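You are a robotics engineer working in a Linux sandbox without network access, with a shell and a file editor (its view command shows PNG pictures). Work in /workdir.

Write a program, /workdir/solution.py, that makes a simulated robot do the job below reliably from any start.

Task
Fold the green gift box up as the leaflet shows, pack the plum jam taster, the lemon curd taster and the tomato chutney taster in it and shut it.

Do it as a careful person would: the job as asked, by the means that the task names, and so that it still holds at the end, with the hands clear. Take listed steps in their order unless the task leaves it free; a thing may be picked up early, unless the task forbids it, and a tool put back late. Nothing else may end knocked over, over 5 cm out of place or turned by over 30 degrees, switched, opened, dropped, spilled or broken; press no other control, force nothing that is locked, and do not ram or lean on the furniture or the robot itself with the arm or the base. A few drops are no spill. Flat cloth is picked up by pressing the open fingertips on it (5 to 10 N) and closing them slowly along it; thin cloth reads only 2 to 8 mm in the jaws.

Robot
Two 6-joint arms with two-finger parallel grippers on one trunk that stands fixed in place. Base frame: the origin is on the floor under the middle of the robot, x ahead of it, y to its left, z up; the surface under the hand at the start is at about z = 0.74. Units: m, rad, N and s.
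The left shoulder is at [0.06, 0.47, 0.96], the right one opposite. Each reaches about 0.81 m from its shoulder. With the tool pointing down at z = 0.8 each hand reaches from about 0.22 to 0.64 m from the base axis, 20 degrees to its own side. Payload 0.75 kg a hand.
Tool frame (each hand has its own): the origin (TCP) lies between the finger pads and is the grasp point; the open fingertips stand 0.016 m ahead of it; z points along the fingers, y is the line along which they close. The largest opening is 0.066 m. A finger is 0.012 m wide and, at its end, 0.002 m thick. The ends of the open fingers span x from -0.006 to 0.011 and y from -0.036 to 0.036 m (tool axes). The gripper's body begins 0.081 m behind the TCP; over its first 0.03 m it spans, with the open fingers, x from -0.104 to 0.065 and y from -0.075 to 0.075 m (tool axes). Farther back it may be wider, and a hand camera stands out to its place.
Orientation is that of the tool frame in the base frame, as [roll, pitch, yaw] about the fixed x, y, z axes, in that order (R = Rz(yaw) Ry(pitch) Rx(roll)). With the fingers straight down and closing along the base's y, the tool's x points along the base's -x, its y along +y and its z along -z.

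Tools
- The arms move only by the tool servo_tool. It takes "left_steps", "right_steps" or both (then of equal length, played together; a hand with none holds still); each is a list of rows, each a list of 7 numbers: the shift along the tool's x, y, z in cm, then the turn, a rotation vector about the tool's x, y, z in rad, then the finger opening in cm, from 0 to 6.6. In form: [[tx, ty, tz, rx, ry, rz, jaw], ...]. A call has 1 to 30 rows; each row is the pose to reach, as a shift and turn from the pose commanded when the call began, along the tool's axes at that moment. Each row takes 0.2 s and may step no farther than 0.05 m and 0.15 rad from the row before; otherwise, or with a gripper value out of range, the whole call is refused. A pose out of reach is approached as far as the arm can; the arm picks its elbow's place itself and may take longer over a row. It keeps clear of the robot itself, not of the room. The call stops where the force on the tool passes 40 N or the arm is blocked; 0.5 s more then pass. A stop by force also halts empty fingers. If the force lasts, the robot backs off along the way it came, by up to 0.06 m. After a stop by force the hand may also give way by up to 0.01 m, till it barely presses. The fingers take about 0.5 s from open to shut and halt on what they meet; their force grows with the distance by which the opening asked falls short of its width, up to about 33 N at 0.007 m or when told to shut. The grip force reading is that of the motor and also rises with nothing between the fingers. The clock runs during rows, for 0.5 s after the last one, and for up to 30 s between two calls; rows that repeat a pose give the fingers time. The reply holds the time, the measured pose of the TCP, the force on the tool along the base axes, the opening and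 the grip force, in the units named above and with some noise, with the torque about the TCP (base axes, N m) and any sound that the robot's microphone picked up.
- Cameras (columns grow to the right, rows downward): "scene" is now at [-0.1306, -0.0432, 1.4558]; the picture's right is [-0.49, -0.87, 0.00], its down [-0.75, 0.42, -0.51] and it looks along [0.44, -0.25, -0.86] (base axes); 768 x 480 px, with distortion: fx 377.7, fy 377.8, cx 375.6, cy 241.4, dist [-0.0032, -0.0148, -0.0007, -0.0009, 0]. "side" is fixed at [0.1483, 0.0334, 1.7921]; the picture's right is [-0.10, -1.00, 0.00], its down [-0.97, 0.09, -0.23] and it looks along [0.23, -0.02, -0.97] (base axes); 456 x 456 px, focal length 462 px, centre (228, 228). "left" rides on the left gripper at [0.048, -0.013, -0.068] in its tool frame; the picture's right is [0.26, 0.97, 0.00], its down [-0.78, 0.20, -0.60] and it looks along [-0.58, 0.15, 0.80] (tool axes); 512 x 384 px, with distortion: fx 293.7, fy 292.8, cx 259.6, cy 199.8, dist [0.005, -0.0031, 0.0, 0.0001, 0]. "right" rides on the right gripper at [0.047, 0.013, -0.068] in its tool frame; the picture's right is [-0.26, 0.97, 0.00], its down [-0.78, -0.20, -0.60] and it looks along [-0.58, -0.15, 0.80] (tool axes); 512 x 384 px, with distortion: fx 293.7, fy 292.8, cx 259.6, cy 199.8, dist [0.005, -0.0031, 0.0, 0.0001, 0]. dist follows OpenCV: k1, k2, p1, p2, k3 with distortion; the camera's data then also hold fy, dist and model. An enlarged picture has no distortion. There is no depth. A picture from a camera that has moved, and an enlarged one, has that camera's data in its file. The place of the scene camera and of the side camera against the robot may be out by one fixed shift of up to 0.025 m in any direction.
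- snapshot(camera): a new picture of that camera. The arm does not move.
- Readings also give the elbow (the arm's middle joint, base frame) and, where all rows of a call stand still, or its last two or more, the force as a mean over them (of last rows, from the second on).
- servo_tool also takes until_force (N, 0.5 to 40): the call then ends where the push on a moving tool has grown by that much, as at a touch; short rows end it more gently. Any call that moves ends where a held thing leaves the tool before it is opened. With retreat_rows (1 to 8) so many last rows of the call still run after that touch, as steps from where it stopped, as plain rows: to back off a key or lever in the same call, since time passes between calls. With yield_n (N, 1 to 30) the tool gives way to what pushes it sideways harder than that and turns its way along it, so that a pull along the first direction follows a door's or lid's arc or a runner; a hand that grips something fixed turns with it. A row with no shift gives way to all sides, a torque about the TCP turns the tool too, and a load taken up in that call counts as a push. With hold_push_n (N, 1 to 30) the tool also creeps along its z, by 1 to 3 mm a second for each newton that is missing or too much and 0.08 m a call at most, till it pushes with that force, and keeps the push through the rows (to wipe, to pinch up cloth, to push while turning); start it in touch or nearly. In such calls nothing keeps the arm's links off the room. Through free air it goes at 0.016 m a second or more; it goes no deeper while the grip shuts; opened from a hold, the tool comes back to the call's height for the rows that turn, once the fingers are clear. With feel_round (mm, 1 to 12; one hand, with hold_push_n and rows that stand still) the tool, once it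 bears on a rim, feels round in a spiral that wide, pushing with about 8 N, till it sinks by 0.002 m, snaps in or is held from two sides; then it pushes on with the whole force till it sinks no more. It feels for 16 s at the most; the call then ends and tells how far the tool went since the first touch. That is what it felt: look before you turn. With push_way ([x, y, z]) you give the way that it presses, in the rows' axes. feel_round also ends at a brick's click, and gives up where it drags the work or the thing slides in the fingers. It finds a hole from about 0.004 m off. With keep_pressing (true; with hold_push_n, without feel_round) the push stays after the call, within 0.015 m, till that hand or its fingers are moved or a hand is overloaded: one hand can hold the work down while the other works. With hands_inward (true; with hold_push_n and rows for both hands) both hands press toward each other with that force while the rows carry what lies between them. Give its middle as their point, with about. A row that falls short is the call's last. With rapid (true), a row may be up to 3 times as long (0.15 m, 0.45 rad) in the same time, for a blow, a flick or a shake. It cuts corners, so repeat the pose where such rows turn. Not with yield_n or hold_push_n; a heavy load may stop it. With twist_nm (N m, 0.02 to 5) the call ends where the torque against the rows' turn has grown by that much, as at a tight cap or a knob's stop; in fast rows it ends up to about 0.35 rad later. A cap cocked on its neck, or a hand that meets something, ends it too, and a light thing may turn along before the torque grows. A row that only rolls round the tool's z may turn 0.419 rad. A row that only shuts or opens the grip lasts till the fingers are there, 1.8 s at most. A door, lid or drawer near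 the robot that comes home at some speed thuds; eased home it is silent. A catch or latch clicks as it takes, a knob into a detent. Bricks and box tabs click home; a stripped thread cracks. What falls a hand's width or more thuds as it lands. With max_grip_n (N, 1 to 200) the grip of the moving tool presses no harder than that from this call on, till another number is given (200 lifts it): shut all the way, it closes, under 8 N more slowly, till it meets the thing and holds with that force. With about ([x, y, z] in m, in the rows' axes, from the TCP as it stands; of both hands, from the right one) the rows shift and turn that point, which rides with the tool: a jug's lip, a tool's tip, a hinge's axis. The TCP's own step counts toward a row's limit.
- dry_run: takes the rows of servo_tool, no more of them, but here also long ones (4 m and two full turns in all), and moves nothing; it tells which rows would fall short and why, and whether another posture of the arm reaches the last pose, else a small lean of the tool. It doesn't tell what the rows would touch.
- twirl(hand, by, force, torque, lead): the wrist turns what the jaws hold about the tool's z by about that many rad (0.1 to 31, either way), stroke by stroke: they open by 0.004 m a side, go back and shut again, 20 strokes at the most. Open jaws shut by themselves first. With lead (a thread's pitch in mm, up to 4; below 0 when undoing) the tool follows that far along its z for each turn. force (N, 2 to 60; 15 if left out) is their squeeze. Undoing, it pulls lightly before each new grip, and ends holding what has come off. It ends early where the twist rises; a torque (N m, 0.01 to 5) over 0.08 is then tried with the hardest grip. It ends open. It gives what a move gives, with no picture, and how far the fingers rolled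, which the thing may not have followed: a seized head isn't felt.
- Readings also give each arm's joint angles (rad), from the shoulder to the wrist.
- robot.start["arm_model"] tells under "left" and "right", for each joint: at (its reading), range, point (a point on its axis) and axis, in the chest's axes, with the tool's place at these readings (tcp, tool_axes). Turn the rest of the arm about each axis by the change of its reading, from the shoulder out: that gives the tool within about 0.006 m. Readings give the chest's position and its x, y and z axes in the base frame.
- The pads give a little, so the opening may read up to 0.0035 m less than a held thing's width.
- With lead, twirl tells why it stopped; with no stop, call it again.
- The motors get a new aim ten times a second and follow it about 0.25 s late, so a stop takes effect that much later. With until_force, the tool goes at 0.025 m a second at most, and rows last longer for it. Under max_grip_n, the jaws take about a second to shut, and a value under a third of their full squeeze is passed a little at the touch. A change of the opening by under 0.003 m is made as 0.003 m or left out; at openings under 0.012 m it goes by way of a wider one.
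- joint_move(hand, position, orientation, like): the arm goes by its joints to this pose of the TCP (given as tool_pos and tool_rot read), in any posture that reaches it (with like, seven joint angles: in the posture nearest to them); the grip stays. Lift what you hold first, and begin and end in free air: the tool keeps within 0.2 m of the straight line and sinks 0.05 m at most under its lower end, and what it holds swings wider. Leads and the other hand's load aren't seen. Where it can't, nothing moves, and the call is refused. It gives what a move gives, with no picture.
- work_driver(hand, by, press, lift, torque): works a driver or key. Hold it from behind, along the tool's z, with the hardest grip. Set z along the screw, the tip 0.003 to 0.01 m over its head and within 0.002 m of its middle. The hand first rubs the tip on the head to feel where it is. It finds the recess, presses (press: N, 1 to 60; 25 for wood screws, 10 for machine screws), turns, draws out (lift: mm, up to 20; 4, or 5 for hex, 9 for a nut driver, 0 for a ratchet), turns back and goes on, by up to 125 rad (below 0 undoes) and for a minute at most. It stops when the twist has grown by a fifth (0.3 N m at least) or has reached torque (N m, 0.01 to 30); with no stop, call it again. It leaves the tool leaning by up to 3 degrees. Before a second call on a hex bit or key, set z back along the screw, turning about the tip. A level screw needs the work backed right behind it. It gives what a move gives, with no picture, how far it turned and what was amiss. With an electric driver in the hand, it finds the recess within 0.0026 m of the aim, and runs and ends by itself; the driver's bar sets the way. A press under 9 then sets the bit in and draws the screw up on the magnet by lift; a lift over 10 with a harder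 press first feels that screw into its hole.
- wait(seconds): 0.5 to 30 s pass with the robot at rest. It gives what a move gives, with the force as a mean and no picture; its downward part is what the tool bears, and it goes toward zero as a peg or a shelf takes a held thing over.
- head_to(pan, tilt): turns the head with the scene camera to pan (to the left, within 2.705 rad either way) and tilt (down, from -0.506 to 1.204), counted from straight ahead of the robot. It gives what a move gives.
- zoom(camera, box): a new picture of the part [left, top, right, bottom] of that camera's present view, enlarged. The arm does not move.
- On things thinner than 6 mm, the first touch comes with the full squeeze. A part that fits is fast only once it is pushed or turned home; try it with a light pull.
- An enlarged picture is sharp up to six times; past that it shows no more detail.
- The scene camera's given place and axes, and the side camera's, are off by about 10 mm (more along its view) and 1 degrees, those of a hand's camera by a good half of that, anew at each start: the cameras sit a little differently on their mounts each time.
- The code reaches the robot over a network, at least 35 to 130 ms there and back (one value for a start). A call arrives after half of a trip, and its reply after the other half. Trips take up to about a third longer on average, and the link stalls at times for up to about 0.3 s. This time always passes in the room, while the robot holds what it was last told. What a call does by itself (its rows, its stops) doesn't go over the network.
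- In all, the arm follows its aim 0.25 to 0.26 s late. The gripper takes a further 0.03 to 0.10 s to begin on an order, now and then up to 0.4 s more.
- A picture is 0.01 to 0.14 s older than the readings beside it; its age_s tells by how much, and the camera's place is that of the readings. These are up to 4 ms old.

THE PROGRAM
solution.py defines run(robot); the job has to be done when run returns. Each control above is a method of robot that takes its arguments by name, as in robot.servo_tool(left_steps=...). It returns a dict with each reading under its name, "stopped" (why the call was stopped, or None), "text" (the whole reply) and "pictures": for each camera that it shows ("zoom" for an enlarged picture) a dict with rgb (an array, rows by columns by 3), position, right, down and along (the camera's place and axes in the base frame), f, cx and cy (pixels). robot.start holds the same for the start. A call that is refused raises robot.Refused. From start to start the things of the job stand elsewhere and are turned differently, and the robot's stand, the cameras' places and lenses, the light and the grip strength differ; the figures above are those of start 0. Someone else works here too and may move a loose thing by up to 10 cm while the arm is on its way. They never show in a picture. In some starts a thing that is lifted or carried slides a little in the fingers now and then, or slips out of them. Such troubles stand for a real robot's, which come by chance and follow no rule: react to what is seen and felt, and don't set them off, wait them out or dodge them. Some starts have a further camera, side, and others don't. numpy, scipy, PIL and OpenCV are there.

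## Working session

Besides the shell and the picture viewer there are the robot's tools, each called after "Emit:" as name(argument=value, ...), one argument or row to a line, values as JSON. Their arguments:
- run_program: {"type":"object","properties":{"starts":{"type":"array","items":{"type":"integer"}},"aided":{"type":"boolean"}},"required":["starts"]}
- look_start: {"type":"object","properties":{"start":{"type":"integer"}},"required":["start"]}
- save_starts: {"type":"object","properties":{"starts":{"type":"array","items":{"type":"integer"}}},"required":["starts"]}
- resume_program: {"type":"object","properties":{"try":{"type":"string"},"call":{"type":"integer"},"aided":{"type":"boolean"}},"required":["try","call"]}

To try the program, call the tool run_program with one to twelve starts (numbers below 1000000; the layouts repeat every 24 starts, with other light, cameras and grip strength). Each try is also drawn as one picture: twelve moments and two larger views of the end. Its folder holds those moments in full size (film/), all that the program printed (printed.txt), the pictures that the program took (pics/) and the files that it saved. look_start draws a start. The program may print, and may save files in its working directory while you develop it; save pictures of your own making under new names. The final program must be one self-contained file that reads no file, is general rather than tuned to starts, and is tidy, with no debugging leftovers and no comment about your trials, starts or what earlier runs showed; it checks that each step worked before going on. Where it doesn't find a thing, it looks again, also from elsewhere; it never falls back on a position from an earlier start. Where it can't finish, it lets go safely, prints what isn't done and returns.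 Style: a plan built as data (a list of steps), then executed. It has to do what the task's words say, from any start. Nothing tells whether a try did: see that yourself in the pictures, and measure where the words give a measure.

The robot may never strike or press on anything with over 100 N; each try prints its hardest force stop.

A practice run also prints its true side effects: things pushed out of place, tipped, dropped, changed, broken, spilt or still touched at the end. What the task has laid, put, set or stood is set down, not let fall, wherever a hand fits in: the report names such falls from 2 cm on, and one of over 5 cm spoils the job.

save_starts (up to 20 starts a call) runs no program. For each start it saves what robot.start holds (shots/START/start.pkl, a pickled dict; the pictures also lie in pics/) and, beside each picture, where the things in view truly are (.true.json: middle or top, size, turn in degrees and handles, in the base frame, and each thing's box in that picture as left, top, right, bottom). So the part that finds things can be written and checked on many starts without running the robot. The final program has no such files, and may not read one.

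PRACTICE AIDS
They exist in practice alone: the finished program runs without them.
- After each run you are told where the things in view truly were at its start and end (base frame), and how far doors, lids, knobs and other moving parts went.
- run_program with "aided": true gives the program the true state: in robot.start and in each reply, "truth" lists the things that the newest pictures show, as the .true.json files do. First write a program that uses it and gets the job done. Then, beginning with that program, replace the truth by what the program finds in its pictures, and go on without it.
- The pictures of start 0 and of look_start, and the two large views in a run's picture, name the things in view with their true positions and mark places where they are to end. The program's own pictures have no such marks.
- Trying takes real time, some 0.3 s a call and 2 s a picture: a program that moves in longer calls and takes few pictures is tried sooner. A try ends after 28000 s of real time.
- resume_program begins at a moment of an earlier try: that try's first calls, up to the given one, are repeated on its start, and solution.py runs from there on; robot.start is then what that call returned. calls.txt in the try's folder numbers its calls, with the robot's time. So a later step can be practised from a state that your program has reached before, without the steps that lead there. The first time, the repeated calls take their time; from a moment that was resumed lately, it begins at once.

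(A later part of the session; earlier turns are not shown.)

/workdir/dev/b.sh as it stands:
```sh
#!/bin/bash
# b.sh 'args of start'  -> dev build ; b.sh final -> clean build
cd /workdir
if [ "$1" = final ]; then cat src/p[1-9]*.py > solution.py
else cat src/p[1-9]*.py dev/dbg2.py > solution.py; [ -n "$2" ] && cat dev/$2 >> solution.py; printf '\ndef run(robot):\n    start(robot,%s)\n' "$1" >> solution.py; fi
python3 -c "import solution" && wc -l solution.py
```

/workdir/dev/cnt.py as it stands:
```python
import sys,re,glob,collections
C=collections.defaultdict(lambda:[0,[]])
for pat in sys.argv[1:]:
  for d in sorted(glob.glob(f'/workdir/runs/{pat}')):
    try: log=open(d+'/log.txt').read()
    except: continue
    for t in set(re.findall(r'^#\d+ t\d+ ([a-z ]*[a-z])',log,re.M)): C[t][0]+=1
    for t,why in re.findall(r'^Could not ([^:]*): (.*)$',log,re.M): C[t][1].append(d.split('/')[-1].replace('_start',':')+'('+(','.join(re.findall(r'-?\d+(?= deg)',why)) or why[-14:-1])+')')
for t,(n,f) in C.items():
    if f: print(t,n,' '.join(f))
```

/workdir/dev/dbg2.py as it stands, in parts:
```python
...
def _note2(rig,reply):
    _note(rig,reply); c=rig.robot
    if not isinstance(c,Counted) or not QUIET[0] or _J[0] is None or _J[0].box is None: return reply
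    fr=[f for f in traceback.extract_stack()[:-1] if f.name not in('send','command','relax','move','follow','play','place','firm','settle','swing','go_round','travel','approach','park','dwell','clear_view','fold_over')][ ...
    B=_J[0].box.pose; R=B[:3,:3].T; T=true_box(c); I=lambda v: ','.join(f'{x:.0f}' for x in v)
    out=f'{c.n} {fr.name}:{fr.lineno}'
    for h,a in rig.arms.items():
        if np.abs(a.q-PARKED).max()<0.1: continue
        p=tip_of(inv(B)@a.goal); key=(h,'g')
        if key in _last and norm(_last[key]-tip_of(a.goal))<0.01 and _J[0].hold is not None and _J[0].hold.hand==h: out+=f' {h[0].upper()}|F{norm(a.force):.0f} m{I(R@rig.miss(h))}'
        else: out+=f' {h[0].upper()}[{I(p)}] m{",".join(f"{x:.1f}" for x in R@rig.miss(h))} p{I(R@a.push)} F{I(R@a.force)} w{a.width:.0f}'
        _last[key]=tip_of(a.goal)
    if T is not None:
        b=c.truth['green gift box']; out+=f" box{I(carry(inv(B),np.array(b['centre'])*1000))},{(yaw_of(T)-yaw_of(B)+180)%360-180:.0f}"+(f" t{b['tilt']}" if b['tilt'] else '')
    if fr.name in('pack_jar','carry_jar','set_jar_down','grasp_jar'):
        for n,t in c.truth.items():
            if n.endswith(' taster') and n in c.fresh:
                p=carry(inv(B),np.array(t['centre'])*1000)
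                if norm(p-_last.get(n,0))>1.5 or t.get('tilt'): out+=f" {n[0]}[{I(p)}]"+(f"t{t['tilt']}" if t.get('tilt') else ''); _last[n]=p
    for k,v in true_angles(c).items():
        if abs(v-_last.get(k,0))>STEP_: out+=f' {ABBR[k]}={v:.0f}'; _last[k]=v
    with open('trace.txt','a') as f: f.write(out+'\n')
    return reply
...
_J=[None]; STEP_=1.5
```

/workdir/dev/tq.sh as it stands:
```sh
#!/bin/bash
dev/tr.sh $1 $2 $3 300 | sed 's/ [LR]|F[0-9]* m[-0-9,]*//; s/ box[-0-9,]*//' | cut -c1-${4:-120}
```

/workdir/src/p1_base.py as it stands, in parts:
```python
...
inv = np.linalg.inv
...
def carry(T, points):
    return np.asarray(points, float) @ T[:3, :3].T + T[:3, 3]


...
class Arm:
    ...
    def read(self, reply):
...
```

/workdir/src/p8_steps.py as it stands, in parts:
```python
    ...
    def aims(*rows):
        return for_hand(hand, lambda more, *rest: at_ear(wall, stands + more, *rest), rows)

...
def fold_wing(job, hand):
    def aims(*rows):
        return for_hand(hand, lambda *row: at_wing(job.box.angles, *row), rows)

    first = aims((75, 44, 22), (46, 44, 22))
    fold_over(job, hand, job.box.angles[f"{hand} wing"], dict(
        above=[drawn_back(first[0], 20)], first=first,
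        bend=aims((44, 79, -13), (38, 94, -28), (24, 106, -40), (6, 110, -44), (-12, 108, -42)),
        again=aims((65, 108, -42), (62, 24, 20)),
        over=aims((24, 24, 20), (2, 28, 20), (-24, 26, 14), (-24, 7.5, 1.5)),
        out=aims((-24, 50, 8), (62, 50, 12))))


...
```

```bash
cd /workdir && python3 - <<'EOF'
p='src/p8_steps.py'; s=open(p).read()
s=s.replace("out=aims((-24, 50, 8), (62, 50, 12))))","out=aims((-24, 62, 4), (62, 62, 4))))")
open(p,'w').write(s)
p='dev/dbg2.py'; s=open(p).read()
s=s.replace("""    if fr.name in('pack_jar','carry_jar','set_jar_down','grasp_jar'):
""","""    if fr.name in('pack_jar','carry_jar','set_jar_down','grasp_jar') or _J[0].packed:
""").replace("p=carry(inv(B),np.array(t['centre'])*1000)\n","p=carry(inv(B if T is None else T),np.array(t['centre'])*1000)\n")
open(p,'w').write(s)
EOF
dev/tq.sh 103_start0 1040 1072 130 | grep -v restore; dev/b.sh 'attempts=3'
```

```text
1040 shut_lid L[14,10,162] m2.0,-0.3,2.8 p-2,1,-3 F4,-2,2 w42 l=12
1041 shut_lid L[14,10,162] m1.3,-0.3,2.4 p-2,1,-4 F4,-3,2 w42
1042 shut_lid L[14,10,162] m1.3,-0.3,2.4 p-2,1,-4 F4,-2,1 w42
1043 shut_lid L[-5,10,141] m0.7,-1.7,1.3 p-1,1,-4 F3,-1,3 w42 l=28 tf=96
1044 shut_lid L[-5,10,141] m0.4,-1.6,0.5 p-2,1,-4 F5,-2,3 w42
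1045 shut_lid L[-14,10,122] m-2.8,-2.6,0.1 p-2,2,-3 F2,-2,0 w40 l=42 tf=105
1046 shut_lid L[-14,10,122] m-3.2,-2.3,0.2 p-1,2,-3 F2,-4,2 w40
1047 shut_lid L[-14,10,122] m-2.8,-2.3,-0.0 p-1,2,-3 F0,-4,3 w40
1048 shut_lid L[-14,10,122] m-1.8,-1.9,-0.2 p0,2,-3 F2,-4,2 w40 tf=108
1049 shut_lid L[-20,10,107] m1.8,-0.6,2.1 p0,3,-3 F0,-4,3 w41 l=48 tf=114
1050 shut_lid L[-20,10,107] m1.4,-0.2,1.7 p0,2,-3 F0,-3,3 w41
1051 shut_lid L[-20,10,107] m0.4,-0.4,0.4 p0,2,-4 F1,-3,3 w41
1052 shut_lid L[-24,10,95] m-0.0,-0.2,0.1 p0,2,-4 F-1,1,4 w42 l=58
1053 shut_lid L[-26,10,86] m-2.1,-0.2,-0.4 p0,2,-4 F-1,0,4 w45 l=65 tf=108
1054 shut_lid L[-26,10,86] m-2.2,-0.1,-1.9 p0,1,-4 F-1,-1,4 w46
1055 shut_lid L[-26,10,86] m-2.4,0.1,-1.8 p0,2,-2 F-2,-2,2 w46
1056 shut_lid L[-26,10,86] m-2.4,0.5,-1.8 p1,2,-1 F-3,0,2 w45
1057 shut_lid L[-45,10,85] m11.5,3.9,2.7 p1,1,0 F3,-4,0 w61 l=61 tf=106
1058 shut_lid L[-45,10,85] m3.0,2.0,1.3 p-1,2,-1 F3,-2,1 w61 l=65
1059 shut_lid L[-45,10,85] m0.9,1.3,0.6 p-2,1,-2 F4,-2,1 w61
1060 shut_lid L[-53,10,75] m-1.5,0.2,-1.1 p-1,0,-3 F0,3,3 w64 l=80 tf=98
1061 shut_lid L[-55,10,65] m-1.9,-1.6,-0.3 p-1,0,-2 F-1,4,3 w64 l=89 tf=91
1062 shut_lid L[-55,10,65] m-1.8,-1.4,-0.3 p-1,1,-2 F-1,4,3 w64
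1063 shut_lid L[-55,10,65] m-1.8,-1.5,-0.2 p-1,1,-1 F-1,1,2 w64
1064 shut_lid L[-55,10,65] m-1.5,-0.9,-0.3 p-1,2,-1 F-2,2,2 w64
1065 shut_lid L[-55,10,64] m-0.7,0.1,-2.4 p0,2,-5 F0,1,2 w64 l=91 tf=88
1066 shut_lid L[-55,10,64] m-0.7,0.2,-2.4 p-1,2,-3 F-2,-1,3 w64
1067 shut_lid L[-55,10,64] m-0.7,0.8,-2.3 p-1,2,-2 F-1,1,3 w64
1068 shut_lid L[-55,10,64] m0.3,0.5,-2.3 p-1,2,-1 F1,-1,1 w64
1069 shut_lid L[-55,10,64] m0.4,0.4,-2.3 p-1,2,-1 F0,-2,3 w64
1070 shut_lid L[-55,10,144] m1.3,-2.3,-0.4 F1,0,-3 w64
1071 perform
2274 solution.py
```

Emit:
run_program(
  starts=[28,31,32,42,43,44,45,46],
  aided=true,
)

```text
start 28: the program ran to its end; ended at 1523 s after 996 calls; force stops 0; side effects: none; picture: runs/104_start28/film.png
truly, at the start (base frame, m): green gift box middle [0.352, 0.186, 0.741], turned -84.0 degrees; plum jam taster middle [0.379, -0.187, 0.764], turned -140.0 degrees; green gift box inside top [0.356, 0.187, 0.743], turned -84.0 degrees; lemon curd taster middle [0.42, -0.236, 0.764], turned -140.0 degrees; tomato chutney taster middle [0.46, -0.284, 0.764], turned -140.0 degrees; taster tray middle [0.42, -0.236, 0.746], turned -140.0 degrees; green gift box front wall middle [0.264, 0.178, 0.741], turned to 0.0 degrees (shut 90.0, open 0.0); green gift box right front ear middle [0.276, 0.063, 0.741], turned to -0.0 degrees (shut 90.0, open 0.0); green gift box right outer wall middle [0.364, 0.061, 0.741], turned to -0.0 degrees (shut 90.0, open 0.0); green gift box right inner wall middle [0.371, -0.01, 0.741], turned to 0.0 degrees (shut 90.0, open 0.0); green gift box back wall middle [0.441, 0.195, 0.741], turned to -0.0 degrees (shut 90.0, open 0.0); green gift box right wall top middle [0.368, 0.025, 0.741],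 turned to 0.0 degrees (shut 90.0, open 0.0); green gift box right back ear middle [0.451, 0.081, 0.741], turned to 0.0 degrees (shut 90.0, open 0.0); green gift box left front ear middle [0.253, 0.292, 0.741], turned to -0.0 degrees (shut 90.0, open 0.0); green gift box left outer wall middle [0.339, 0.312, 0.741], turned to -0.0 degrees (shut 90.0, open 0.0); green gift box left back ear middle [0.428, 0.31, 0.741], turned to 0.0 degrees (shut 90.0, open 0.0)
truly, at the end (base frame, m): green gift box middle [0.347, 0.098, 0.741], turned -89.0 degrees; plum jam taster middle [0.372, 0.098, 0.762], turned -148.0 degrees; green gift box inside top [0.351, 0.098, 0.743], turned -89.0 degrees; lemon curd taster middle [0.332, 0.128, 0.762], turned -143.0 degrees; tomato chutney taster middle [0.333, 0.065, 0.762], turned -133.0 degrees; green gift box left wall top middle [0.346, 0.188, 0.806], turned to 91.0 degrees (shut 90.0, open 0.0); green gift box left outer wall middle [0.346, 0.191, 0.774], turned to 89.6 degrees (shut 90.0, open 0.0); green gift box left front ear middle [0.314, 0.187, 0.773], turned to 89.5 degrees (shut 90.0, open 0.0); green gift box left inner wall middle [0.346, 0.184, 0.774], turned to 88.4 degrees (shut 90.0, open 0.0); taster tray middle [0.42, -0.236, 0.746], turned -140.0 degrees; green gift box left lid wing middle [0.347, 0.177, 0.781], turned to 96.8 degrees (shut 90.0, open 0.0); green gift box left back ear middle [0.377, 0.188, 0.772], turned to 89.5 degrees (shut 90.0, open 0.0)
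truly, parts that move: green gift box front wall turns from 90 (shut) to 0 (open) degrees: 0 at the start, 0 to 145.2 on the way, 89.2 at the end; green gift box right front ear turns from 90 (shut) to 0 (open) degrees: -0 at the start, -24.3 to 158 on the way, 89.7 at the end; green gift box right outer wall turns from 90 (shut) to 0 (open) degrees: -0 at the start, -0 to 90.4 on the way, 89.7 at the end; green gift box right inner wall turns from 90 (shut) to 0 (open) degrees: 0 at the start, -0.2 to 107.8 on the way, 98.9 at the end; green gift box back wall turns from 90 (shut) to 0 (open) degrees: -0 at the start, -0 to 131.9 on the way, 91.2 at the end; green gift box right wall top turns from 90 (shut) to 0 (open) degrees: 0 at the start, -0.1 to 99.7 on the way, 80.4 at the end; green gift box right back ear turns from 90 (shut) to 0 (open) degrees: 0 at the start, 0 to 144.1 on the way, 89.5 at the end; green gift box left front ear turns from 90 (shut) to 0 (open) degrees: -0 at the start, -24.7 to 156.9 on the way, 89.5 at the end
DONE 996 1522.9

start 31: the program ran to its end; ended at 1407 s after 973 calls; force stops 0; side effects: none; picture: runs/104_start31/film.png
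truly, at the start (base frame, m): green gift box middle [0.297, 0.111, 0.741], turned -80.0 degrees; plum jam taster middle [0.414, -0.169, 0.764], turned 160.0 degrees; green gift box inside top [0.301, 0.112, 0.743], turned -80.0 degrees; lemon curd taster middle [0.393, -0.228, 0.764], turned 160.0 degrees; tomato chutney taster middle [0.371, -0.287, 0.764], turned 160.0 degrees; green gift box right outer wall middle [0.319, -0.013, 0.741], turned to -0.0 degrees (shut 90.0, open 0.0); green gift box right front ear middle [0.231, -0.017, 0.741], turned to -0.0 degrees (shut 90.0, open 0.0); green gift box front wall middle [0.21, 0.096, 0.741], turned to 0.0 degrees (shut 90.0, open 0.0); green gift box right wall top middle [0.326, -0.048, 0.741], turned to 0.0 degrees (shut 90.0, open 0.0); green gift box right back ear middle [0.404, 0.014, 0.741], turned to 0.0 degrees (shut 90.0, open 0.0); green gift box back wall middle [0.385, 0.127, 0.741], turned to -0.0 degrees (shut 90.0, open 0.0); green gift box right inner wall middle [0.332, -0.083, 0.741], turned to 0.0 degrees (shut 90.0, open 0.0); taster tray middle [0.393, -0.228, 0.746], turned 160.0 degrees; green gift box left front ear middle [0.19, 0.209, 0.741], turned to -0.0 degrees (shut 90.0, open 0.0); green gift box left outer wall middle [0.275, 0.235, 0.741], turned to -0.0 degrees (shut 90.0, open 0.0); green gift box right lid wing middle [0.49, 0.038, 0.741], turned to 0.0 degrees (shut 90.0, open 0.0)
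truly, at the end (base frame, m): green gift box middle [0.343, 0.096, 0.741], turned -90.0 degrees; plum jam taster middle [0.371, 0.097, 0.762], turned -159.0 degrees; green gift box inside top [0.347, 0.096, 0.743], turned -90.0 degrees; lemon curd taster middle [0.326, 0.128, 0.762], turned -156.0 degrees; tomato chutney taster middle [0.326, 0.067, 0.762], turned 160.0 degrees; green gift box left wall top middle [0.343, 0.186, 0.807], turned to 81.8 degrees (shut 90.0, open 0.0); green gift box left outer wall middle [0.343, 0.189, 0.774], turned to 89.6 degrees (shut 90.0, open 0.0); green gift box left front ear middle [0.311, 0.186, 0.773], turned to 89.5 degrees (shut 90.0, open 0.0); green gift box left inner wall middle [0.343, 0.182, 0.775], turned to 97.5 degrees (shut 90.0, open 0.0); taster tray middle [0.393, -0.228, 0.746], turned 160.0 degrees; green gift box left back ear middle [0.374, 0.186, 0.772], turned to 89.5 degrees (shut 90.0, open 0.0); green gift box left lid wing middle [0.344, 0.175, 0.78], turned to 97.8 degrees (shut 90.0, open 0.0)
truly, parts that move: green gift box right outer wall turns from 90 (shut) to 0 (open) degrees: -0 at the start, -0 to 90.4 on the way, 89.6 at the end; green gift box right front ear turns from 90 (shut) to 0 (open) degrees: -0 at the start, -28.9 to 160.6 on the way, 89.5 at the end; green gift box front wall turns from 90 (shut) to 0 (open) degrees: 0 at the start, 0 to 147.4 on the way, 89.3 at the end; green gift box right wall top turns from 90 (shut) to 0 (open) degrees: 0 at the start, 0 to 99.3 on the way, 82 at the end; green gift box right back ear turns from 90 (shut) to 0 (open) degrees: 0 at the start, 0 to 146.4 on the way, 89.5 at the end; green gift box back wall turns from 90 (shut) to 0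 (open) degrees: -0 at the start, -0 to 132.9 on the way, 91.1 at the end; green gift box right inner wall turns from 90 (shut) to 0 (open) degrees: 0 at the start, -0.1 to 98.9 on the way, 97.3 at the end; green gift box left front ear turns from 90 (shut) to 0 (open) degrees: -0 at the start, -29.2 to 156.7 on the way, 89.5 at the end
DONE 973 1407.1

start 32: the program ran to its end; ended at 1514 s after 997 calls; force stops 0; side effects: none; picture: runs/104_start32/film.png
truly, at the start (base frame, m): green gift box middle [0.367, 0.019, 0.741], turned -128.0 degrees; plum jam taster middle [0.309, -0.282, 0.764], turned -131.0 degrees; green gift box inside top [0.37, 0.016, 0.743], turned -128.0 degrees; lemon curd taster middle [0.357, -0.323, 0.764], turned -131.0 degrees; tomato chutney taster middle [0.405, -0.363, 0.764], turned -131.0 degrees; green gift box front wall middle [0.298, 0.074, 0.741], turned to 0.0 degrees (shut 90.0, open 0.0); green gift box back wall middle [0.437, -0.037, 0.741], turned to -0.0 degrees (shut 90.0, open 0.0); green gift box right outer wall middle [0.289, -0.08, 0.741], turned to -0.0 degrees (shut 90.0, open 0.0); green gift box right front ear middle [0.227, -0.017, 0.741], turned to -0.0 degrees (shut 90.0, open 0.0); green gift box left outer wall middle [0.445, 0.118, 0.741], turned to -0.0 degrees (shut 90.0, open 0.0); green gift box left front ear middle [0.37, 0.163, 0.741], turned to -0.0 degrees (shut 90.0, open 0.0); green gift box right back ear middle [0.364, -0.126, 0.741], turned to 0.0 degrees (shut 90.0, open 0.0); green gift box right wall top middle [0.266, -0.108, 0.741], turned to 0.0 degrees (shut 90.0, open 0.0); green gift box left back ear middle [0.507, 0.054, 0.741], turned to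 0.0 degrees (shut 90.0, open 0.0); green gift box left wall top middle [0.468, 0.146, 0.741], turned to 0.0 degrees (shut 90.0, open 0.0); taster tray middle [0.357, -0.323, 0.746], turned -131.0 degrees
truly, at the end (base frame, m): green gift box middle [0.348, 0.095, 0.741], turned -92.0 degrees; plum jam taster middle [0.376, 0.094, 0.762], turned -85.0 degrees; green gift box inside top [0.352, 0.095, 0.743], turned -92.0 degrees; lemon curd taster middle [0.334, 0.126, 0.762], turned -128.0 degrees; tomato chutney taster middle [0.341, 0.062, 0.762], turned -117.0 degrees; taster tray middle [0.357, -0.323, 0.746], turned -131.0 degrees; green gift box left wall top middle [0.351, 0.185, 0.807], turned to 85.6 degrees (shut 90.0, open 0.0); green gift box left outer wall middle [0.351, 0.188, 0.774], turned to 89.6 degrees (shut 90.0, open 0.0); green gift box left front ear middle [0.32, 0.186, 0.773], turned to 89.5 degrees (shut 90.0, open 0.0); green gift box left inner wall middle [0.351, 0.181, 0.775], turned to 93.7 degrees (shut 90.0, open 0.0); green gift box left lid wing middle [0.352, 0.174, 0.781], turned to 96.6 degrees (shut 90.0, open 0.0); green gift box left back ear middle [0.382, 0.184, 0.772], turned to 89.5 degrees (shut 90.0, open 0.0)
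truly, parts that move: green gift box front wall turns from 90 (shut) to 0 (open) degrees: 0 at the start, 0 to 145.3 on the way, 89.3 at the end; green gift box back wall turns from 90 (shut) to 0 (open) degrees: -0 at the start, -0 to 131 on the way, 91 at the end; green gift box right outer wall turns from 90 (shut) to 0 (open) degrees: -0 at the start, -0 to 90.5 on the way, 89.6 at the end; green gift box right front ear turns from 90 (shut) to 0 (open) degrees: -0 at the start, -24.7 to 158.3 on the way, 89.6 at the end; green gift box left outer wall turns from 90 (shut) to 0 (open) degrees: -0 at the start, -0 to 90.5 on the way, 89.6 at the end; green gift box left front ear turns from 90 (shut) to 0 (open) degrees: -0 at the start, -25 to 157.7 on the way, 89.5 at the end; green gift box right back ear turns from 90 (shut) to 0 (open) degrees: 0 at the start, 0 to 142.3 on the way, 89.5 at the end; green gift box right wall top turns from 90 (shut) to 0 (open) degrees: 0 at the start, 0 to 99.3 on the way, 93.5 at the end
DONE 997 1514.4

start 42: the program ran to its end; ended at 1646 s after 1069 calls; force stops 0; side effects: none; picture: runs/104_start42/film.png
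truly, at the start (base frame, m): green gift box middle [0.302, 0.093, 0.741], turned -77.0 degrees; plum jam taster middle [0.275, -0.29, 0.764], turned -102.0 degrees; green gift box inside top [0.306, 0.094, 0.743], turned -77.0 degrees; lemon curd taster middle [0.337, -0.302, 0.764], turned -102.0 degrees; tomato chutney taster middle [0.399, -0.315, 0.764], turned -102.0 degrees; taster tray middle [0.337, -0.302, 0.746], turned -102.0 degrees; green gift box front wall middle [0.216, 0.073, 0.741], turned to 0.0 degrees (shut 90.0, open 0.0); green gift box right outer wall middle [0.331, -0.03, 0.741], turned to -0.0 degrees (shut 90.0, open 0.0); green gift box right front ear middle [0.243, -0.039, 0.741], turned to -0.0 degrees (shut 90.0, open 0.0); green gift box right wall top middle [0.339, -0.065, 0.741], turned to 0.0 degrees (shut 90.0, open 0.0); green gift box back wall middle [0.389, 0.113, 0.741], turned to -0.0 degrees (shut 90.0, open 0.0); green gift box right back ear middle [0.414, 0.0, 0.741], turned to 0.0 degrees (shut 90.0, open 0.0); green gift box right inner wall middle [0.347, -0.099, 0.741], turned to 0.0 degrees (shut 90.0, open 0.0); green gift box left front ear middle [0.191, 0.185, 0.741], turned to -0.0 degrees (shut 90.0, open 0.0); green gift box left outer wall middle [0.274, 0.215, 0.741], turned to -0.0 degrees (shut 90.0, open 0.0); green gift box left back ear middle [0.362, 0.225, 0.741], turned to 0.0 degrees (shut 90.0, open 0.0)
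truly, at the end (base frame, m): green gift box middle [0.339, 0.098, 0.741], turned -89.0 degrees; plum jam taster middle [0.366, 0.1, 0.762], turned -30.0 degrees; green gift box inside top [0.343, 0.098, 0.743], turned -89.0 degrees; lemon curd taster middle [0.325, 0.128, 0.762], turned -102.0 degrees; tomato chutney taster middle [0.326, 0.068, 0.762], turned -95.0 degrees; taster tray middle [0.337, -0.302, 0.746], turned -102.0 degrees; green gift box left wall top middle [0.337, 0.188, 0.807], turned to 87.1 degrees (shut 90.0, open 0.0); green gift box left outer wall middle [0.337, 0.192, 0.774], turned to 89.6 degrees (shut 90.0, open 0.0); green gift box left front ear middle [0.305, 0.187, 0.773], turned to 89.5 degrees (shut 90.0, open 0.0); green gift box left inner wall middle [0.337, 0.184, 0.775], turned to 92.3 degrees (shut 90.0, open 0.0); green gift box left back ear middle [0.368, 0.189, 0.772], turned to 89.5 degrees (shut 90.0, open 0.0); green gift box left lid wing middle [0.338, 0.176, 0.781], turned to 100.6 degrees (shut 90.0, open 0.0)
truly, parts that move: green gift box front wall turns from 90 (shut) to 0 (open) degrees: 0 at the start, 0 to 147.8 on the way, 89.2 at the end; green gift box right outer wall turns from 90 (shut) to 0 (open) degrees: -0 at the start, -0 to 90.4 on the way, 89.6 at the end; green gift box right front ear turns from 90 (shut) to 0 (open) degrees: -0 at the start, -31.3 to 158.3 on the way, 89.8 at the end; green gift box right wall top turns from 90 (shut) to 0 (open) degrees: 0 at the start, 0 to 99.3 on the way, 93.3 at the end; green gift box back wall turns from 90 (shut) to 0 (open) degrees: -0 at the start, -0 to 132.4 on the way, 91.2 at the end; green gift box right back ear turns from 90 (shut)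 to 0 (open) degrees: 0 at the start, 0 to 146.9 on the way, 89.5 at the end; green gift box right inner wall turns from 90 (shut) to 0 (open) degrees: 0 at the start, 0 to 109.3 on the way, 86.1 at the end; green gift box left front ear turns from 90 (shut) to 0 (open) degrees: -0 at the start, -31.8 to 158.8 on the way, 89.5 at the end
DONE 1069 1646.2

start 43: the program ran to its end; ended at 1534 s after 1019 calls; force stops 0; side effects: none; picture: runs/104_start43/film.png
truly, at the start (base frame, m): green gift box middle [0.388, 0.267, 0.741], turned -68.0 degrees; plum jam taster middle [0.338, -0.081, 0.764], turned -116.0 degrees; green gift box inside top [0.392, 0.269, 0.743], turned -68.0 degrees; lemon curd taster middle [0.395, -0.109, 0.764], turned -116.0 degrees; tomato chutney taster middle [0.452, -0.136, 0.764], turned -116.0 degrees; green gift box front wall middle [0.306, 0.235, 0.741], turned to 0.0 degrees (shut 90.0, open 0.0); green gift box right front ear middle [0.349, 0.128, 0.741], turned to -0.0 degrees (shut 90.0, open 0.0); green gift box right outer wall middle [0.435, 0.15, 0.741], turned to -0.0 degrees (shut 90.0, open 0.0); green gift box right wall top middle [0.448, 0.117, 0.741], turned to 0.0 degrees (shut 90.0, open 0.0); green gift box back wall middle [0.471, 0.3, 0.741], turned to -0.0 degrees (shut 90.0, open 0.0); green gift box right back ear middle [0.512, 0.193, 0.741], turned to 0.0 degrees (shut 90.0, open 0.0); green gift box left front ear middle [0.264, 0.342, 0.741], turned to -0.0 degrees (shut 90.0, open 0.0); green gift box right inner wall middle [0.461, 0.084, 0.741], turned to 0.0 degrees (shut 90.0, open 0.0); green gift box left outer wall middle [0.342, 0.385, 0.741], turned to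 -0.0 degrees (shut 90.0, open 0.0); green gift box left back ear middle [0.427, 0.407, 0.741], turned to 0.0 degrees (shut 90.0, open 0.0); green gift box left wall top middle [0.329, 0.418, 0.741], turned to 0.0 degrees (shut 90.0, open 0.0)
truly, at the end (base frame, m): green gift box middle [0.343, 0.1, 0.741], turned -89.0 degrees; plum jam taster middle [0.37, 0.101, 0.762], turned -139.0 degrees; green gift box inside top [0.347, 0.1, 0.743], turned -89.0 degrees; lemon curd taster middle [0.328, 0.13, 0.762], turned -130.0 degrees; tomato chutney taster middle [0.334, 0.067, 0.762], turned -121.0 degrees; green gift box left wall top middle [0.341, 0.19, 0.807], turned to 82.0 degrees (shut 90.0, open 0.0); green gift box left outer wall middle [0.341, 0.193, 0.774], turned to 89.6 degrees (shut 90.0, open 0.0); green gift box left front ear middle [0.31, 0.189, 0.773], turned to 89.5 degrees (shut 90.0, open 0.0); green gift box left inner wall middle [0.341, 0.186, 0.775], turned to 97.3 degrees (shut 90.0, open 0.0); green gift box left back ear middle [0.372, 0.19, 0.772], turned to 89.5 degrees (shut 90.0, open 0.0); green gift box left lid wing middle [0.343, 0.179, 0.78], turned to 96.5 degrees (shut 90.0, open 0.0)
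truly, parts that move: green gift box front wall turns from 90 (shut) to 0 (open) degrees: 0 at the start, 0 to 147 on the way, 89.2 at the end; green gift box right front ear turns from 90 (shut) to 0 (open) degrees: -0 at the start, -27.9 to 158.9 on the way, 89.7 at the end; green gift box right outer wall turns from 90 (shut) to 0 (open) degrees: -0 at the start, -0 to 90.6 on the way, 89.6 at the end; green gift box right wall top turns from 90 (shut) to 0 (open) degrees: 0 at the start, -0.1 to 99 on the way, 89.7 at the end; green gift box back wall turns from 90 (shut) to 0 (open) degrees: -0 at the start, -0 to 133 on the way, 91.1 at the end; green gift box right back ear turns from 90 (shut) to 0 (open) degrees: 0 at the start, 0 to 147 on the way, 89.5 at the end; green gift box left front ear turns from 90 (shut) to 0 (open) degrees: -0 at the start, -27.9 to 158.4 on the way, 89.5 at the end; green gift box right inner wall turns from 90 (shut) to 0 (open) degrees: 0 at the start, -0.2 to 109.7 on the way, 89.7 at the end
DONE 1019 1533.8

start 44: the program ran to its end; ended at 1429 s after 939 calls; force stops 0; side effects: none; picture: runs/104_start44/film.png
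truly, at the start (base frame, m): green gift box middle [0.32, 0.133, 0.741], turned -72.0 degrees; plum jam taster middle [0.407, -0.294, 0.764], turned 71.0 degrees; green gift box inside top [0.323, 0.134, 0.743], turned -72.0 degrees; lemon curd taster middle [0.347, -0.274, 0.764], turned 71.0 degrees; tomato chutney taster middle [0.287, -0.254, 0.764], turned 71.0 degrees; taster tray middle [0.347, -0.274, 0.746], turned 71.0 degrees; green gift box right outer wall middle [0.359, 0.013, 0.741], turned to -0.0 degrees (shut 90.0, open 0.0); green gift box back wall middle [0.404, 0.161, 0.741], turned to -0.0 degrees (shut 90.0, open 0.0); green gift box right back ear middle [0.439, 0.051, 0.741], turned to 0.0 degrees (shut 90.0, open 0.0); green gift box right wall top middle [0.37, -0.021, 0.741], turned to 0.0 degrees (shut 90.0, open 0.0); green gift box front wall middle [0.235, 0.106, 0.741], turned to 0.0 degrees (shut 90.0, open 0.0); green gift box right front ear middle [0.272, -0.003, 0.741], turned to -0.0 degrees (shut 90.0, open 0.0); green gift box right inner wall middle [0.381, -0.054, 0.741], turned to 0.0 degrees (shut 90.0, open 0.0); green gift box right lid wing middle [0.521, 0.088, 0.741], turned to 0.0 degrees (shut 90.0, open 0.0); green gift box lid middle [0.487, 0.188, 0.741], turned to -0.0 degrees (shut 90.0, open 0.0); green gift box left outer wall middle [0.28, 0.253, 0.741], turned to -0.0 degrees (shut 90.0, open 0.0)
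truly, at the end (base frame, m): green gift box middle [0.339, 0.099, 0.741], turned -89.0 degrees; plum jam taster middle [0.361, 0.097, 0.762], turned 76.0 degrees; green gift box inside top [0.343, 0.099, 0.743], turned -89.0 degrees; lemon curd taster middle [0.323, 0.128, 0.762], turned 67.0 degrees; tomato chutney taster middle [0.323, 0.068, 0.762], turned 129.0 degrees; taster tray middle [0.347, -0.274, 0.746], turned 72.0 degrees; green gift box left wall top middle [0.338, 0.189, 0.807], turned to 88.8 degrees (shut 90.0, open 0.0); green gift box left outer wall middle [0.338, 0.192, 0.774], turned to 89.6 degrees (shut 90.0, open 0.0); green gift box left front ear middle [0.306, 0.188, 0.773], turned to 89.5 degrees (shut 90.0, open 0.0); green gift box left inner wall middle [0.338, 0.185, 0.775], turned to 90.5 degrees (shut 90.0, open 0.0); green gift box left back ear middle [0.369, 0.19, 0.772], turned to 89.5 degrees (shut 90.0, open 0.0); green gift box left lid wing middle [0.339, 0.177, 0.781], turned to 98.5 degrees (shut 90.0, open 0.0)
truly, parts that move: green gift box right outer wall turns from 90 (shut) to 0 (open) degrees: -0 at the start, -0 to 90.4 on the way, 89.6 at the end; green gift box back wall turns from 90 (shut) to 0 (open) degrees: -0 at the start, -0 to 132.8 on the way, 91.1 at the end; green gift box right back ear turns from 90 (shut) to 0 (open) degrees: 0 at the start, 0 to 145.7 on the way, 89.5 at the end; green gift box right wall top turns from 90 (shut) to 0 (open) degrees: 0 at the start, -0.1 to 99.2 on the way, 93.4 at the end; green gift box front wall turns from 90 (shut) to 0 (open) degrees: 0 at the start, 0 to 147.4 on the way, 89.2 at the end; green gift box right front ear turns from 90 (shut) to 0 (open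) degrees: -0 at the start, -29.1 to 160.6 on the way, 89.7 at the end; green gift box right inner wall turns from 90 (shut) to 0 (open) degrees: 0 at the start, -0.1 to 110.6 on the way, 85.9 at the end; green gift box right lid wing turns from 90 (shut) to 0 (open) degrees: 0 at the start, -1.4 to 167.3 on the way, 99.5 at the end
DONE 939 1429.1

start 45: the program ran to its end; ended at 1501 s after 967 calls; force stops 0; side effects: none; picture: runs/104_start45/film.png
truly, at the start (base frame, m): green gift box middle [0.374, 0.273, 0.741], turned -106.0 degrees; plum jam taster middle [0.426, -0.208, 0.764], turned 3.0 degrees; green gift box inside top [0.378, 0.272, 0.743], turned -106.0 degrees; lemon curd taster middle [0.423, -0.145, 0.764], turned 3.0 degrees; tomato chutney taster middle [0.42, -0.082, 0.764], turned 3.0 degrees; taster tray middle [0.423, -0.145, 0.746], turned 3.0 degrees; green gift box right inner wall middle [0.319, 0.084, 0.741], turned to 0.0 degrees (shut 90.0, open 0.0); green gift box right outer wall middle [0.339, 0.152, 0.741], turned to -0.0 degrees (shut 90.0, open 0.0); green gift box front wall middle [0.289, 0.298, 0.741], turned to 0.0 degrees (shut 90.0, open 0.0); green gift box right front ear middle [0.258, 0.187, 0.741], turned to -0.0 degrees (shut 90.0, open 0.0); green gift box right wall top middle [0.328, 0.118, 0.741], turned to 0.0 degrees (shut 90.0, open 0.0); green gift box back wall middle [0.46, 0.248, 0.741], turned to -0.0 degrees (shut 90.0, open 0.0); green gift box right back ear middle [0.426, 0.138, 0.741], turned to 0.0 degrees (shut 90.0, open 0.0); green gift box right lid wing middle [0.514, 0.121, 0.741], turned to 0.0 degrees (shut 90.0, open 0.0); green gift box left outer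 wall middle [0.409, 0.394, 0.741], turned to -0.0 degrees (shut 90.0, open 0.0); green gift box left front ear middle [0.322, 0.408, 0.741], turned to -0.0 degrees (shut 90.0, open 0.0)
truly, at the end (base frame, m): green gift box middle [0.346, 0.099, 0.741], turned -88.0 degrees; plum jam taster middle [0.378, 0.103, 0.762], turned -19.0 degrees; green gift box inside top [0.35, 0.099, 0.743], turned -88.0 degrees; lemon curd taster middle [0.329, 0.129, 0.762], turned -17.0 degrees; tomato chutney taster middle [0.345, 0.067, 0.762], turned -5.0 degrees; green gift box left wall top middle [0.343, 0.189, 0.807], turned to 89.2 degrees (shut 90.0, open 0.0); green gift box left outer wall middle [0.343, 0.192, 0.774], turned to 89.6 degrees (shut 90.0, open 0.0); green gift box left lid wing middle [0.342, 0.178, 0.786], turned to 96.7 degrees (shut 90.0, open 0.0); green gift box left front ear middle [0.312, 0.188, 0.773], turned to 89.5 degrees (shut 90.0, open 0.0); green gift box left inner wall middle [0.344, 0.185, 0.775], turned to 90.2 degrees (shut 90.0, open 0.0); green gift box left back ear middle [0.374, 0.19, 0.772], turned to 89.5 degrees (shut 90.0, open 0.0)
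truly, parts that move: green gift box right inner wall turns from 90 (shut) to 0 (open) degrees: 0 at the start, 0 to 110.6 on the way, 85.8 at the end; green gift box right outer wall turns from 90 (shut) to 0 (open) degrees: -0 at the start, -0 to 90.5 on the way, 89.6 at the end; green gift box front wall turns from 90 (shut) to 0 (open) degrees: 0 at the start, 0 to 146.5 on the way, 89.3 at the end; green gift box right front ear turns from 90 (shut) to 0 (open) degrees: -0 at the start, -27.9 to 161.3 on the way, 89.7 at the end; green gift box right wall top turns from 90 (shut) to 0 (open) degrees: 0 at the start, 0 to 98.5 on the way, 93.6 at the end; green gift box back wall turns from 90 (shut) to 0 (open) degrees: -0 at the start, -0 to 131.9 on the way, 91.2 at the end; green gift box right back ear turns from 90 (shut) to 0 (open) degrees: 0 at the start, 0 to 145.4 on the way, 89.5 at the end; green gift box right lid wing turns from 90 (shut) to 0 (open) degrees: 0 at the start, -1.2 to 168.1 on the way, 100.1 at the end
DONE 967 1500.9

start 46: the program ran to its end; ended at 1351 s after 896 calls; force stops 0; side effects: none; picture: runs/104_start46/film.png
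truly, at the start (base frame, m): green gift box middle [0.342, 0.209, 0.741], turned -84.0 degrees; plum jam taster middle [0.454, -0.212, 0.764], turned 103.0 degrees; green gift box inside top [0.346, 0.209, 0.743], turned -84.0 degrees; lemon curd taster middle [0.393, -0.226, 0.764], turned 103.0 degrees; tomato chutney taster middle [0.331, -0.239, 0.764], turned 103.0 degrees; taster tray middle [0.393, -0.226, 0.746], turned 103.0 degrees; green gift box right inner wall middle [0.362, 0.013, 0.741], turned to 0.0 degrees (shut 90.0, open 0.0); green gift box front wall middle [0.253, 0.2, 0.741], turned to 0.0 degrees (shut 90.0, open 0.0); green gift box right outer wall middle [0.355, 0.084, 0.741], turned to -0.0 degrees (shut 90.0, open 0.0); green gift box right front ear middle [0.266, 0.086, 0.741], turned to -0.0 degrees (shut 90.0, open 0.0); green gift box right wall top middle [0.358, 0.048, 0.741], turned to 0.0 degrees (shut 90.0, open 0.0); green gift box right back ear middle [0.441, 0.104, 0.741], turned to 0.0 degrees (shut 90.0, open 0.0); green gift box back wall middle [0.43, 0.218, 0.741], turned to -0.0 degrees (shut 90.0, open 0.0); green gift box left front ear middle [0.243, 0.314, 0.741], turned to -0.0 degrees (shut 90.0, open 0.0); green gift box left outer wall middle [0.329, 0.334, 0.741], turned to -0.0 degrees (shut 90.0, open 0.0); green gift box left back ear middle [0.417, 0.333, 0.741], turned to 0.0 degrees (shut 90.0, open 0.0)
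truly, at the end (base frame, m): green gift box middle [0.337, 0.102, 0.741], turned -88.0 degrees; plum jam taster middle [0.361, 0.102, 0.762], turned 101.0 degrees; green gift box inside top [0.341, 0.103, 0.743], turned -88.0 degrees; lemon curd taster middle [0.322, 0.132, 0.762], turned 98.0 degrees; tomato chutney taster middle [0.322, 0.069, 0.762], turned 94.0 degrees; green gift box left wall top middle [0.334, 0.193, 0.806], turned to 91.8 degrees (shut 90.0, open 0.0); green gift box left outer wall middle [0.334, 0.196, 0.774], turned to 89.6 degrees (shut 90.0, open 0.0); green gift box left front ear middle [0.302, 0.191, 0.773], turned to 89.5 degrees (shut 90.0, open 0.0); taster tray middle [0.393, -0.226, 0.746], turned 103.0 degrees; green gift box left inner wall middle [0.334, 0.189, 0.774], turned to 87.6 degrees (shut 90.0, open 0.0); green gift box left back ear middle [0.365, 0.194, 0.772], turned to 89.5 degrees (shut 90.0, open 0.0); green gift box left lid wing middle [0.335, 0.181, 0.781], turned to 98.3 degrees (shut 90.0, open 0.0)
truly, parts that move: green gift box right inner wall turns from 90 (shut) to 0 (open) degrees: 0 at the start, -0.1 to 108.5 on the way, 85.8 at the end; green gift box front wall turns from 90 (shut) to 0 (open) degrees: 0 at the start, 0 to 147.1 on the way, 89.3 at the end; green gift box right outer wall turns from 90 (shut) to 0 (open) degrees: -0 at the start, -0 to 90.5 on the way, 89.6 at the end; green gift box right front ear turns from 90 (shut) to 0 (open) degrees: -0 at the start, -27.9 to 157.9 on the way, 89.5 at the end; green gift box right wall top turns from 90 (shut) to 0 (open) degrees: 0 at the start, 0 to 99.1 on the way, 93.5 at the end; green gift box right back ear turns from 90 (shut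) to 0 (open) degrees: 0 at the start, 0 to 145.7 on the way, 89.5 at the end; green gift box back wall turns from 90 (shut) to 0 (open) degrees: -0 at the start, -0 to 132 on the way, 91.1 at the end; green gift box left front ear turns from 90 (shut) to 0 (open) degrees: -0 at the start, -28.3 to 161.4 on the way, 89.5 at the end
DONE 896 1351.5
```

```bash
cd /workdir && python3 dev/cnt.py '104*'; grep -h " l=" runs/104*/log.txt; for d in runs/104*; do echo $d $(grep -A200 "shut_lid" $d/trace.txt | grep -o " l=[0-9]*" | tail -4); done; echo; awk '$1>=895' runs/104_start45/trace.txt | grep -A60 shut_lid | sed 's/ [LR]|F[0-9]* m[-0-9,]*//' | cut -c1-130 | tail -32
```

```text
lift the left back ear 8 104:42(0,0)
fold the right back ear in 8 104:42(73)
lift the rim of the right side wall 8 104:28(-1,8,0) 104:43(-9,8,0)
  s993 [348  97] 1 err[1 0]-0 q0.39 riw=90/99 rwt=90/80 l=94/91 tf=81/89
  s970 [347 101] 1 err[4 5]1 q0.76 l=94/91 tf=80/88
  s994 [347  97] -1 err[-1  2]1 q0.38 l=94/90
  s1066 [338 100] 1 err[-1  2]0 q0.41 l=95/91 tf=79/88
  s1016 [343 101] 1 err[0 2]-0 q0.59 l=94/91 tf=80/88
  s936 [339 102] 1 err[0 3]0 q0.54 l=94/91
  s964 [348  99] 2 err[2 0]-0 q0.35 l=90/85 tf=117/94
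  s893 [340 100] 1 err[ 2 -2]-1 q0.69 l=94/91
runs/104_start28 l=76 l=78 l=87 l=91
runs/104_start31 l=67 l=80 l=86 l=91
runs/104_start32 l=68 l=78 l=87 l=90
runs/104_start42 l=68 l=79 l=88 l=91
runs/104_start43 l=67 l=80 l=89 l=91
runs/104_start44 l=68 l=80 l=88 l=91
runs/104_start45 l=75 l=85 l=88 l=86
runs/104_start46 l=65 l=79 l=86 l=90

933 shut_lid:1884 L[14,10,162] m3.4,1.6,3.1 p0,0,0 F6,-4,1 w43 box-1,1,2,0 p[33,3,22] l=9
934 shut_lid:1884 L[14,10,162] m2.0,1.5,1.3 p-1,-0,-2 F5,-4,3 w43 box-1,1,2,0 tf=82
935 shut_lid:1884 L[14,10,162] m1.0,1.2,0.9 p-1,-0,-3 F3,-0,-1 w43 box-1,1,2,0
936 shut_lid:1884 L[-5,10,141] m-2.2,-2.0,0.6 p-1,-1,-4 F4,-3,3 w43 box-1,1,1,0 l=27 tf=94
937 shut_lid:1884 L[-5,10,141] m-2.0,-1.5,-0.1 p-1,-0,-4 F4,-3,2 w43 box-1,1,1,0
938 shut_lid:1884 L[-5,10,141] m-2.6,-1.7,0.0 p-0,-0,-4 F3,-4,2 w43 box-1,1,1,0
939 shut_lid:1884 L[-5,10,141] m-2.0,-1.7,-0.0 p-0,-0,-4 F2,-3,1 w43 box-1,1,1,0
940 shut_lid:1884 L[-14,10,122] m-0.3,-0.6,1.6 p0,0,-4 F2,-2,1 w40 box-1,1,1,0 l=37 tf=110
941 shut_lid:1884 L[-20,10,107] m-0.9,-0.8,2.0 p0,0,-4 F1,-3,4 w40 box-1,1,1,0 l=47 tf=114
942 shut_lid:1884 L[-20,10,107] m-0.1,-0.7,1.7 p1,-0,-4 F2,-2,1 w41 box-1,1,1,0 l[-15,30,22]
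943 shut_lid:1884 L[-24,10,95] m-0.6,-0.9,0.8 p1,-0,-4 F-1,1,6 w42 box-1,1,1,0 l=55
944 shut_lid:1884 L[-26,10,86] m-1.6,-1.3,-0.2 p1,-0,-4 F-1,-0,5 w45 box-1,1,1,0 l=62 tf=112
945 shut_lid:1884 L[-26,10,86] m-1.8,-1.1,-0.4 p1,-0,-4 F-1,-1,5 w45 box-1,1,1,0
946 shut_lid:1884 L[-26,10,86] m-1.4,-1.2,-0.2 p1,0,-4 F-3,-1,4 w45 box-1,1,1,0
947 shut_lid:1884 L[-45,10,85] m9.4,4.7,1.7 p2,0,-3 F4,-3,1 w60 box-1,1,1,0 l=60 tf=106
948 shut_lid:1884 L[-45,10,85] m2.5,3.2,1.0 p-0,-0,-4 F3,-2,2 w60 box-1,1,1,0 l=63
949 shut_lid:1884 L[-45,10,85] m1.3,2.4,0.3 p0,-1,-4 F4,-2,1 w60 box-1,1,1,0
950 shut_lid:1884 L[-45,10,85] m0.5,2.2,0.2 p0,-2,-4 F2,-0,1 w60 box-1,1,1,0
951 shut_lid:1884 L[-53,10,75] m1.1,-1.6,0.7 p1,-2,-3 F-1,4,3 w65 box-1,1,1,0 l=75 tf=101
952 shut_lid:1884 L[-53,10,75] m0.8,-1.9,0.2 p-0,-1,-3 F-1,2,2 w65 box-1,1,1,0
953 shut_lid:1884 L[-53,10,75] m0.2,-1.0,0.2 p-1,-0,-2 F-1,2,2 w65 box-1,1,1,0
954 shut_lid:1884 L[-55,10,65] m-1.1,-0.7,1.4 p-1,0,-2 F-1,1,4 w65 box-1,1,1,0 l=85 tf=94
955 shut_lid:1884 L[-55,10,64] m-1.2,-0.0,-1.8 p-0,-0,-9 F-0,-0,3 w64 box-1,1,1,0 l=88 tf=91
956 shut_lid:1884 L[-55,10,64] m-1.1,-0.2,-2.0 p-0,0,-7 F-0,-2,4 w64 box-1,1,1,0
957 shut_lid:1884 L[-55,10,64] m-1.1,-0.1,-2.0 p-1,1,-5 F1,-1,2 w64 box-1,1,1,0
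958 shut_lid:1884 L[-55,10,64] m-1.3,0.1,-2.0 p-1,1,-3 F-0,-1,2 w64 box-1,1,1,0
959 shut_lid:1885 L[-55,10,64] m-1.5,0.4,-1.9 p-1,1,-3 F-0,-1,2 w64 box-1,1,1,0
960 shut_lid:1886 L[-55,10,144] m0.1,-0.5,0.5 p0,0,0 F-1,-0,-3 w64 box-1,1,1,0 l=86 tf=94
961 perform:2028 box-1,1,1,0
965 release:1625 R[-5,-104,184] m0.5,0.9,1.0 p0,0,0 F-0,0,-2 w0 box-2,-0,1,0
966 release:1324 R[-5,-104,184] m-29.1,-31.9,249.9 p0,0,0 F3,2,1 w0 box-2,-0,1,0
967 release:1324 box-2,-0,1,0
```

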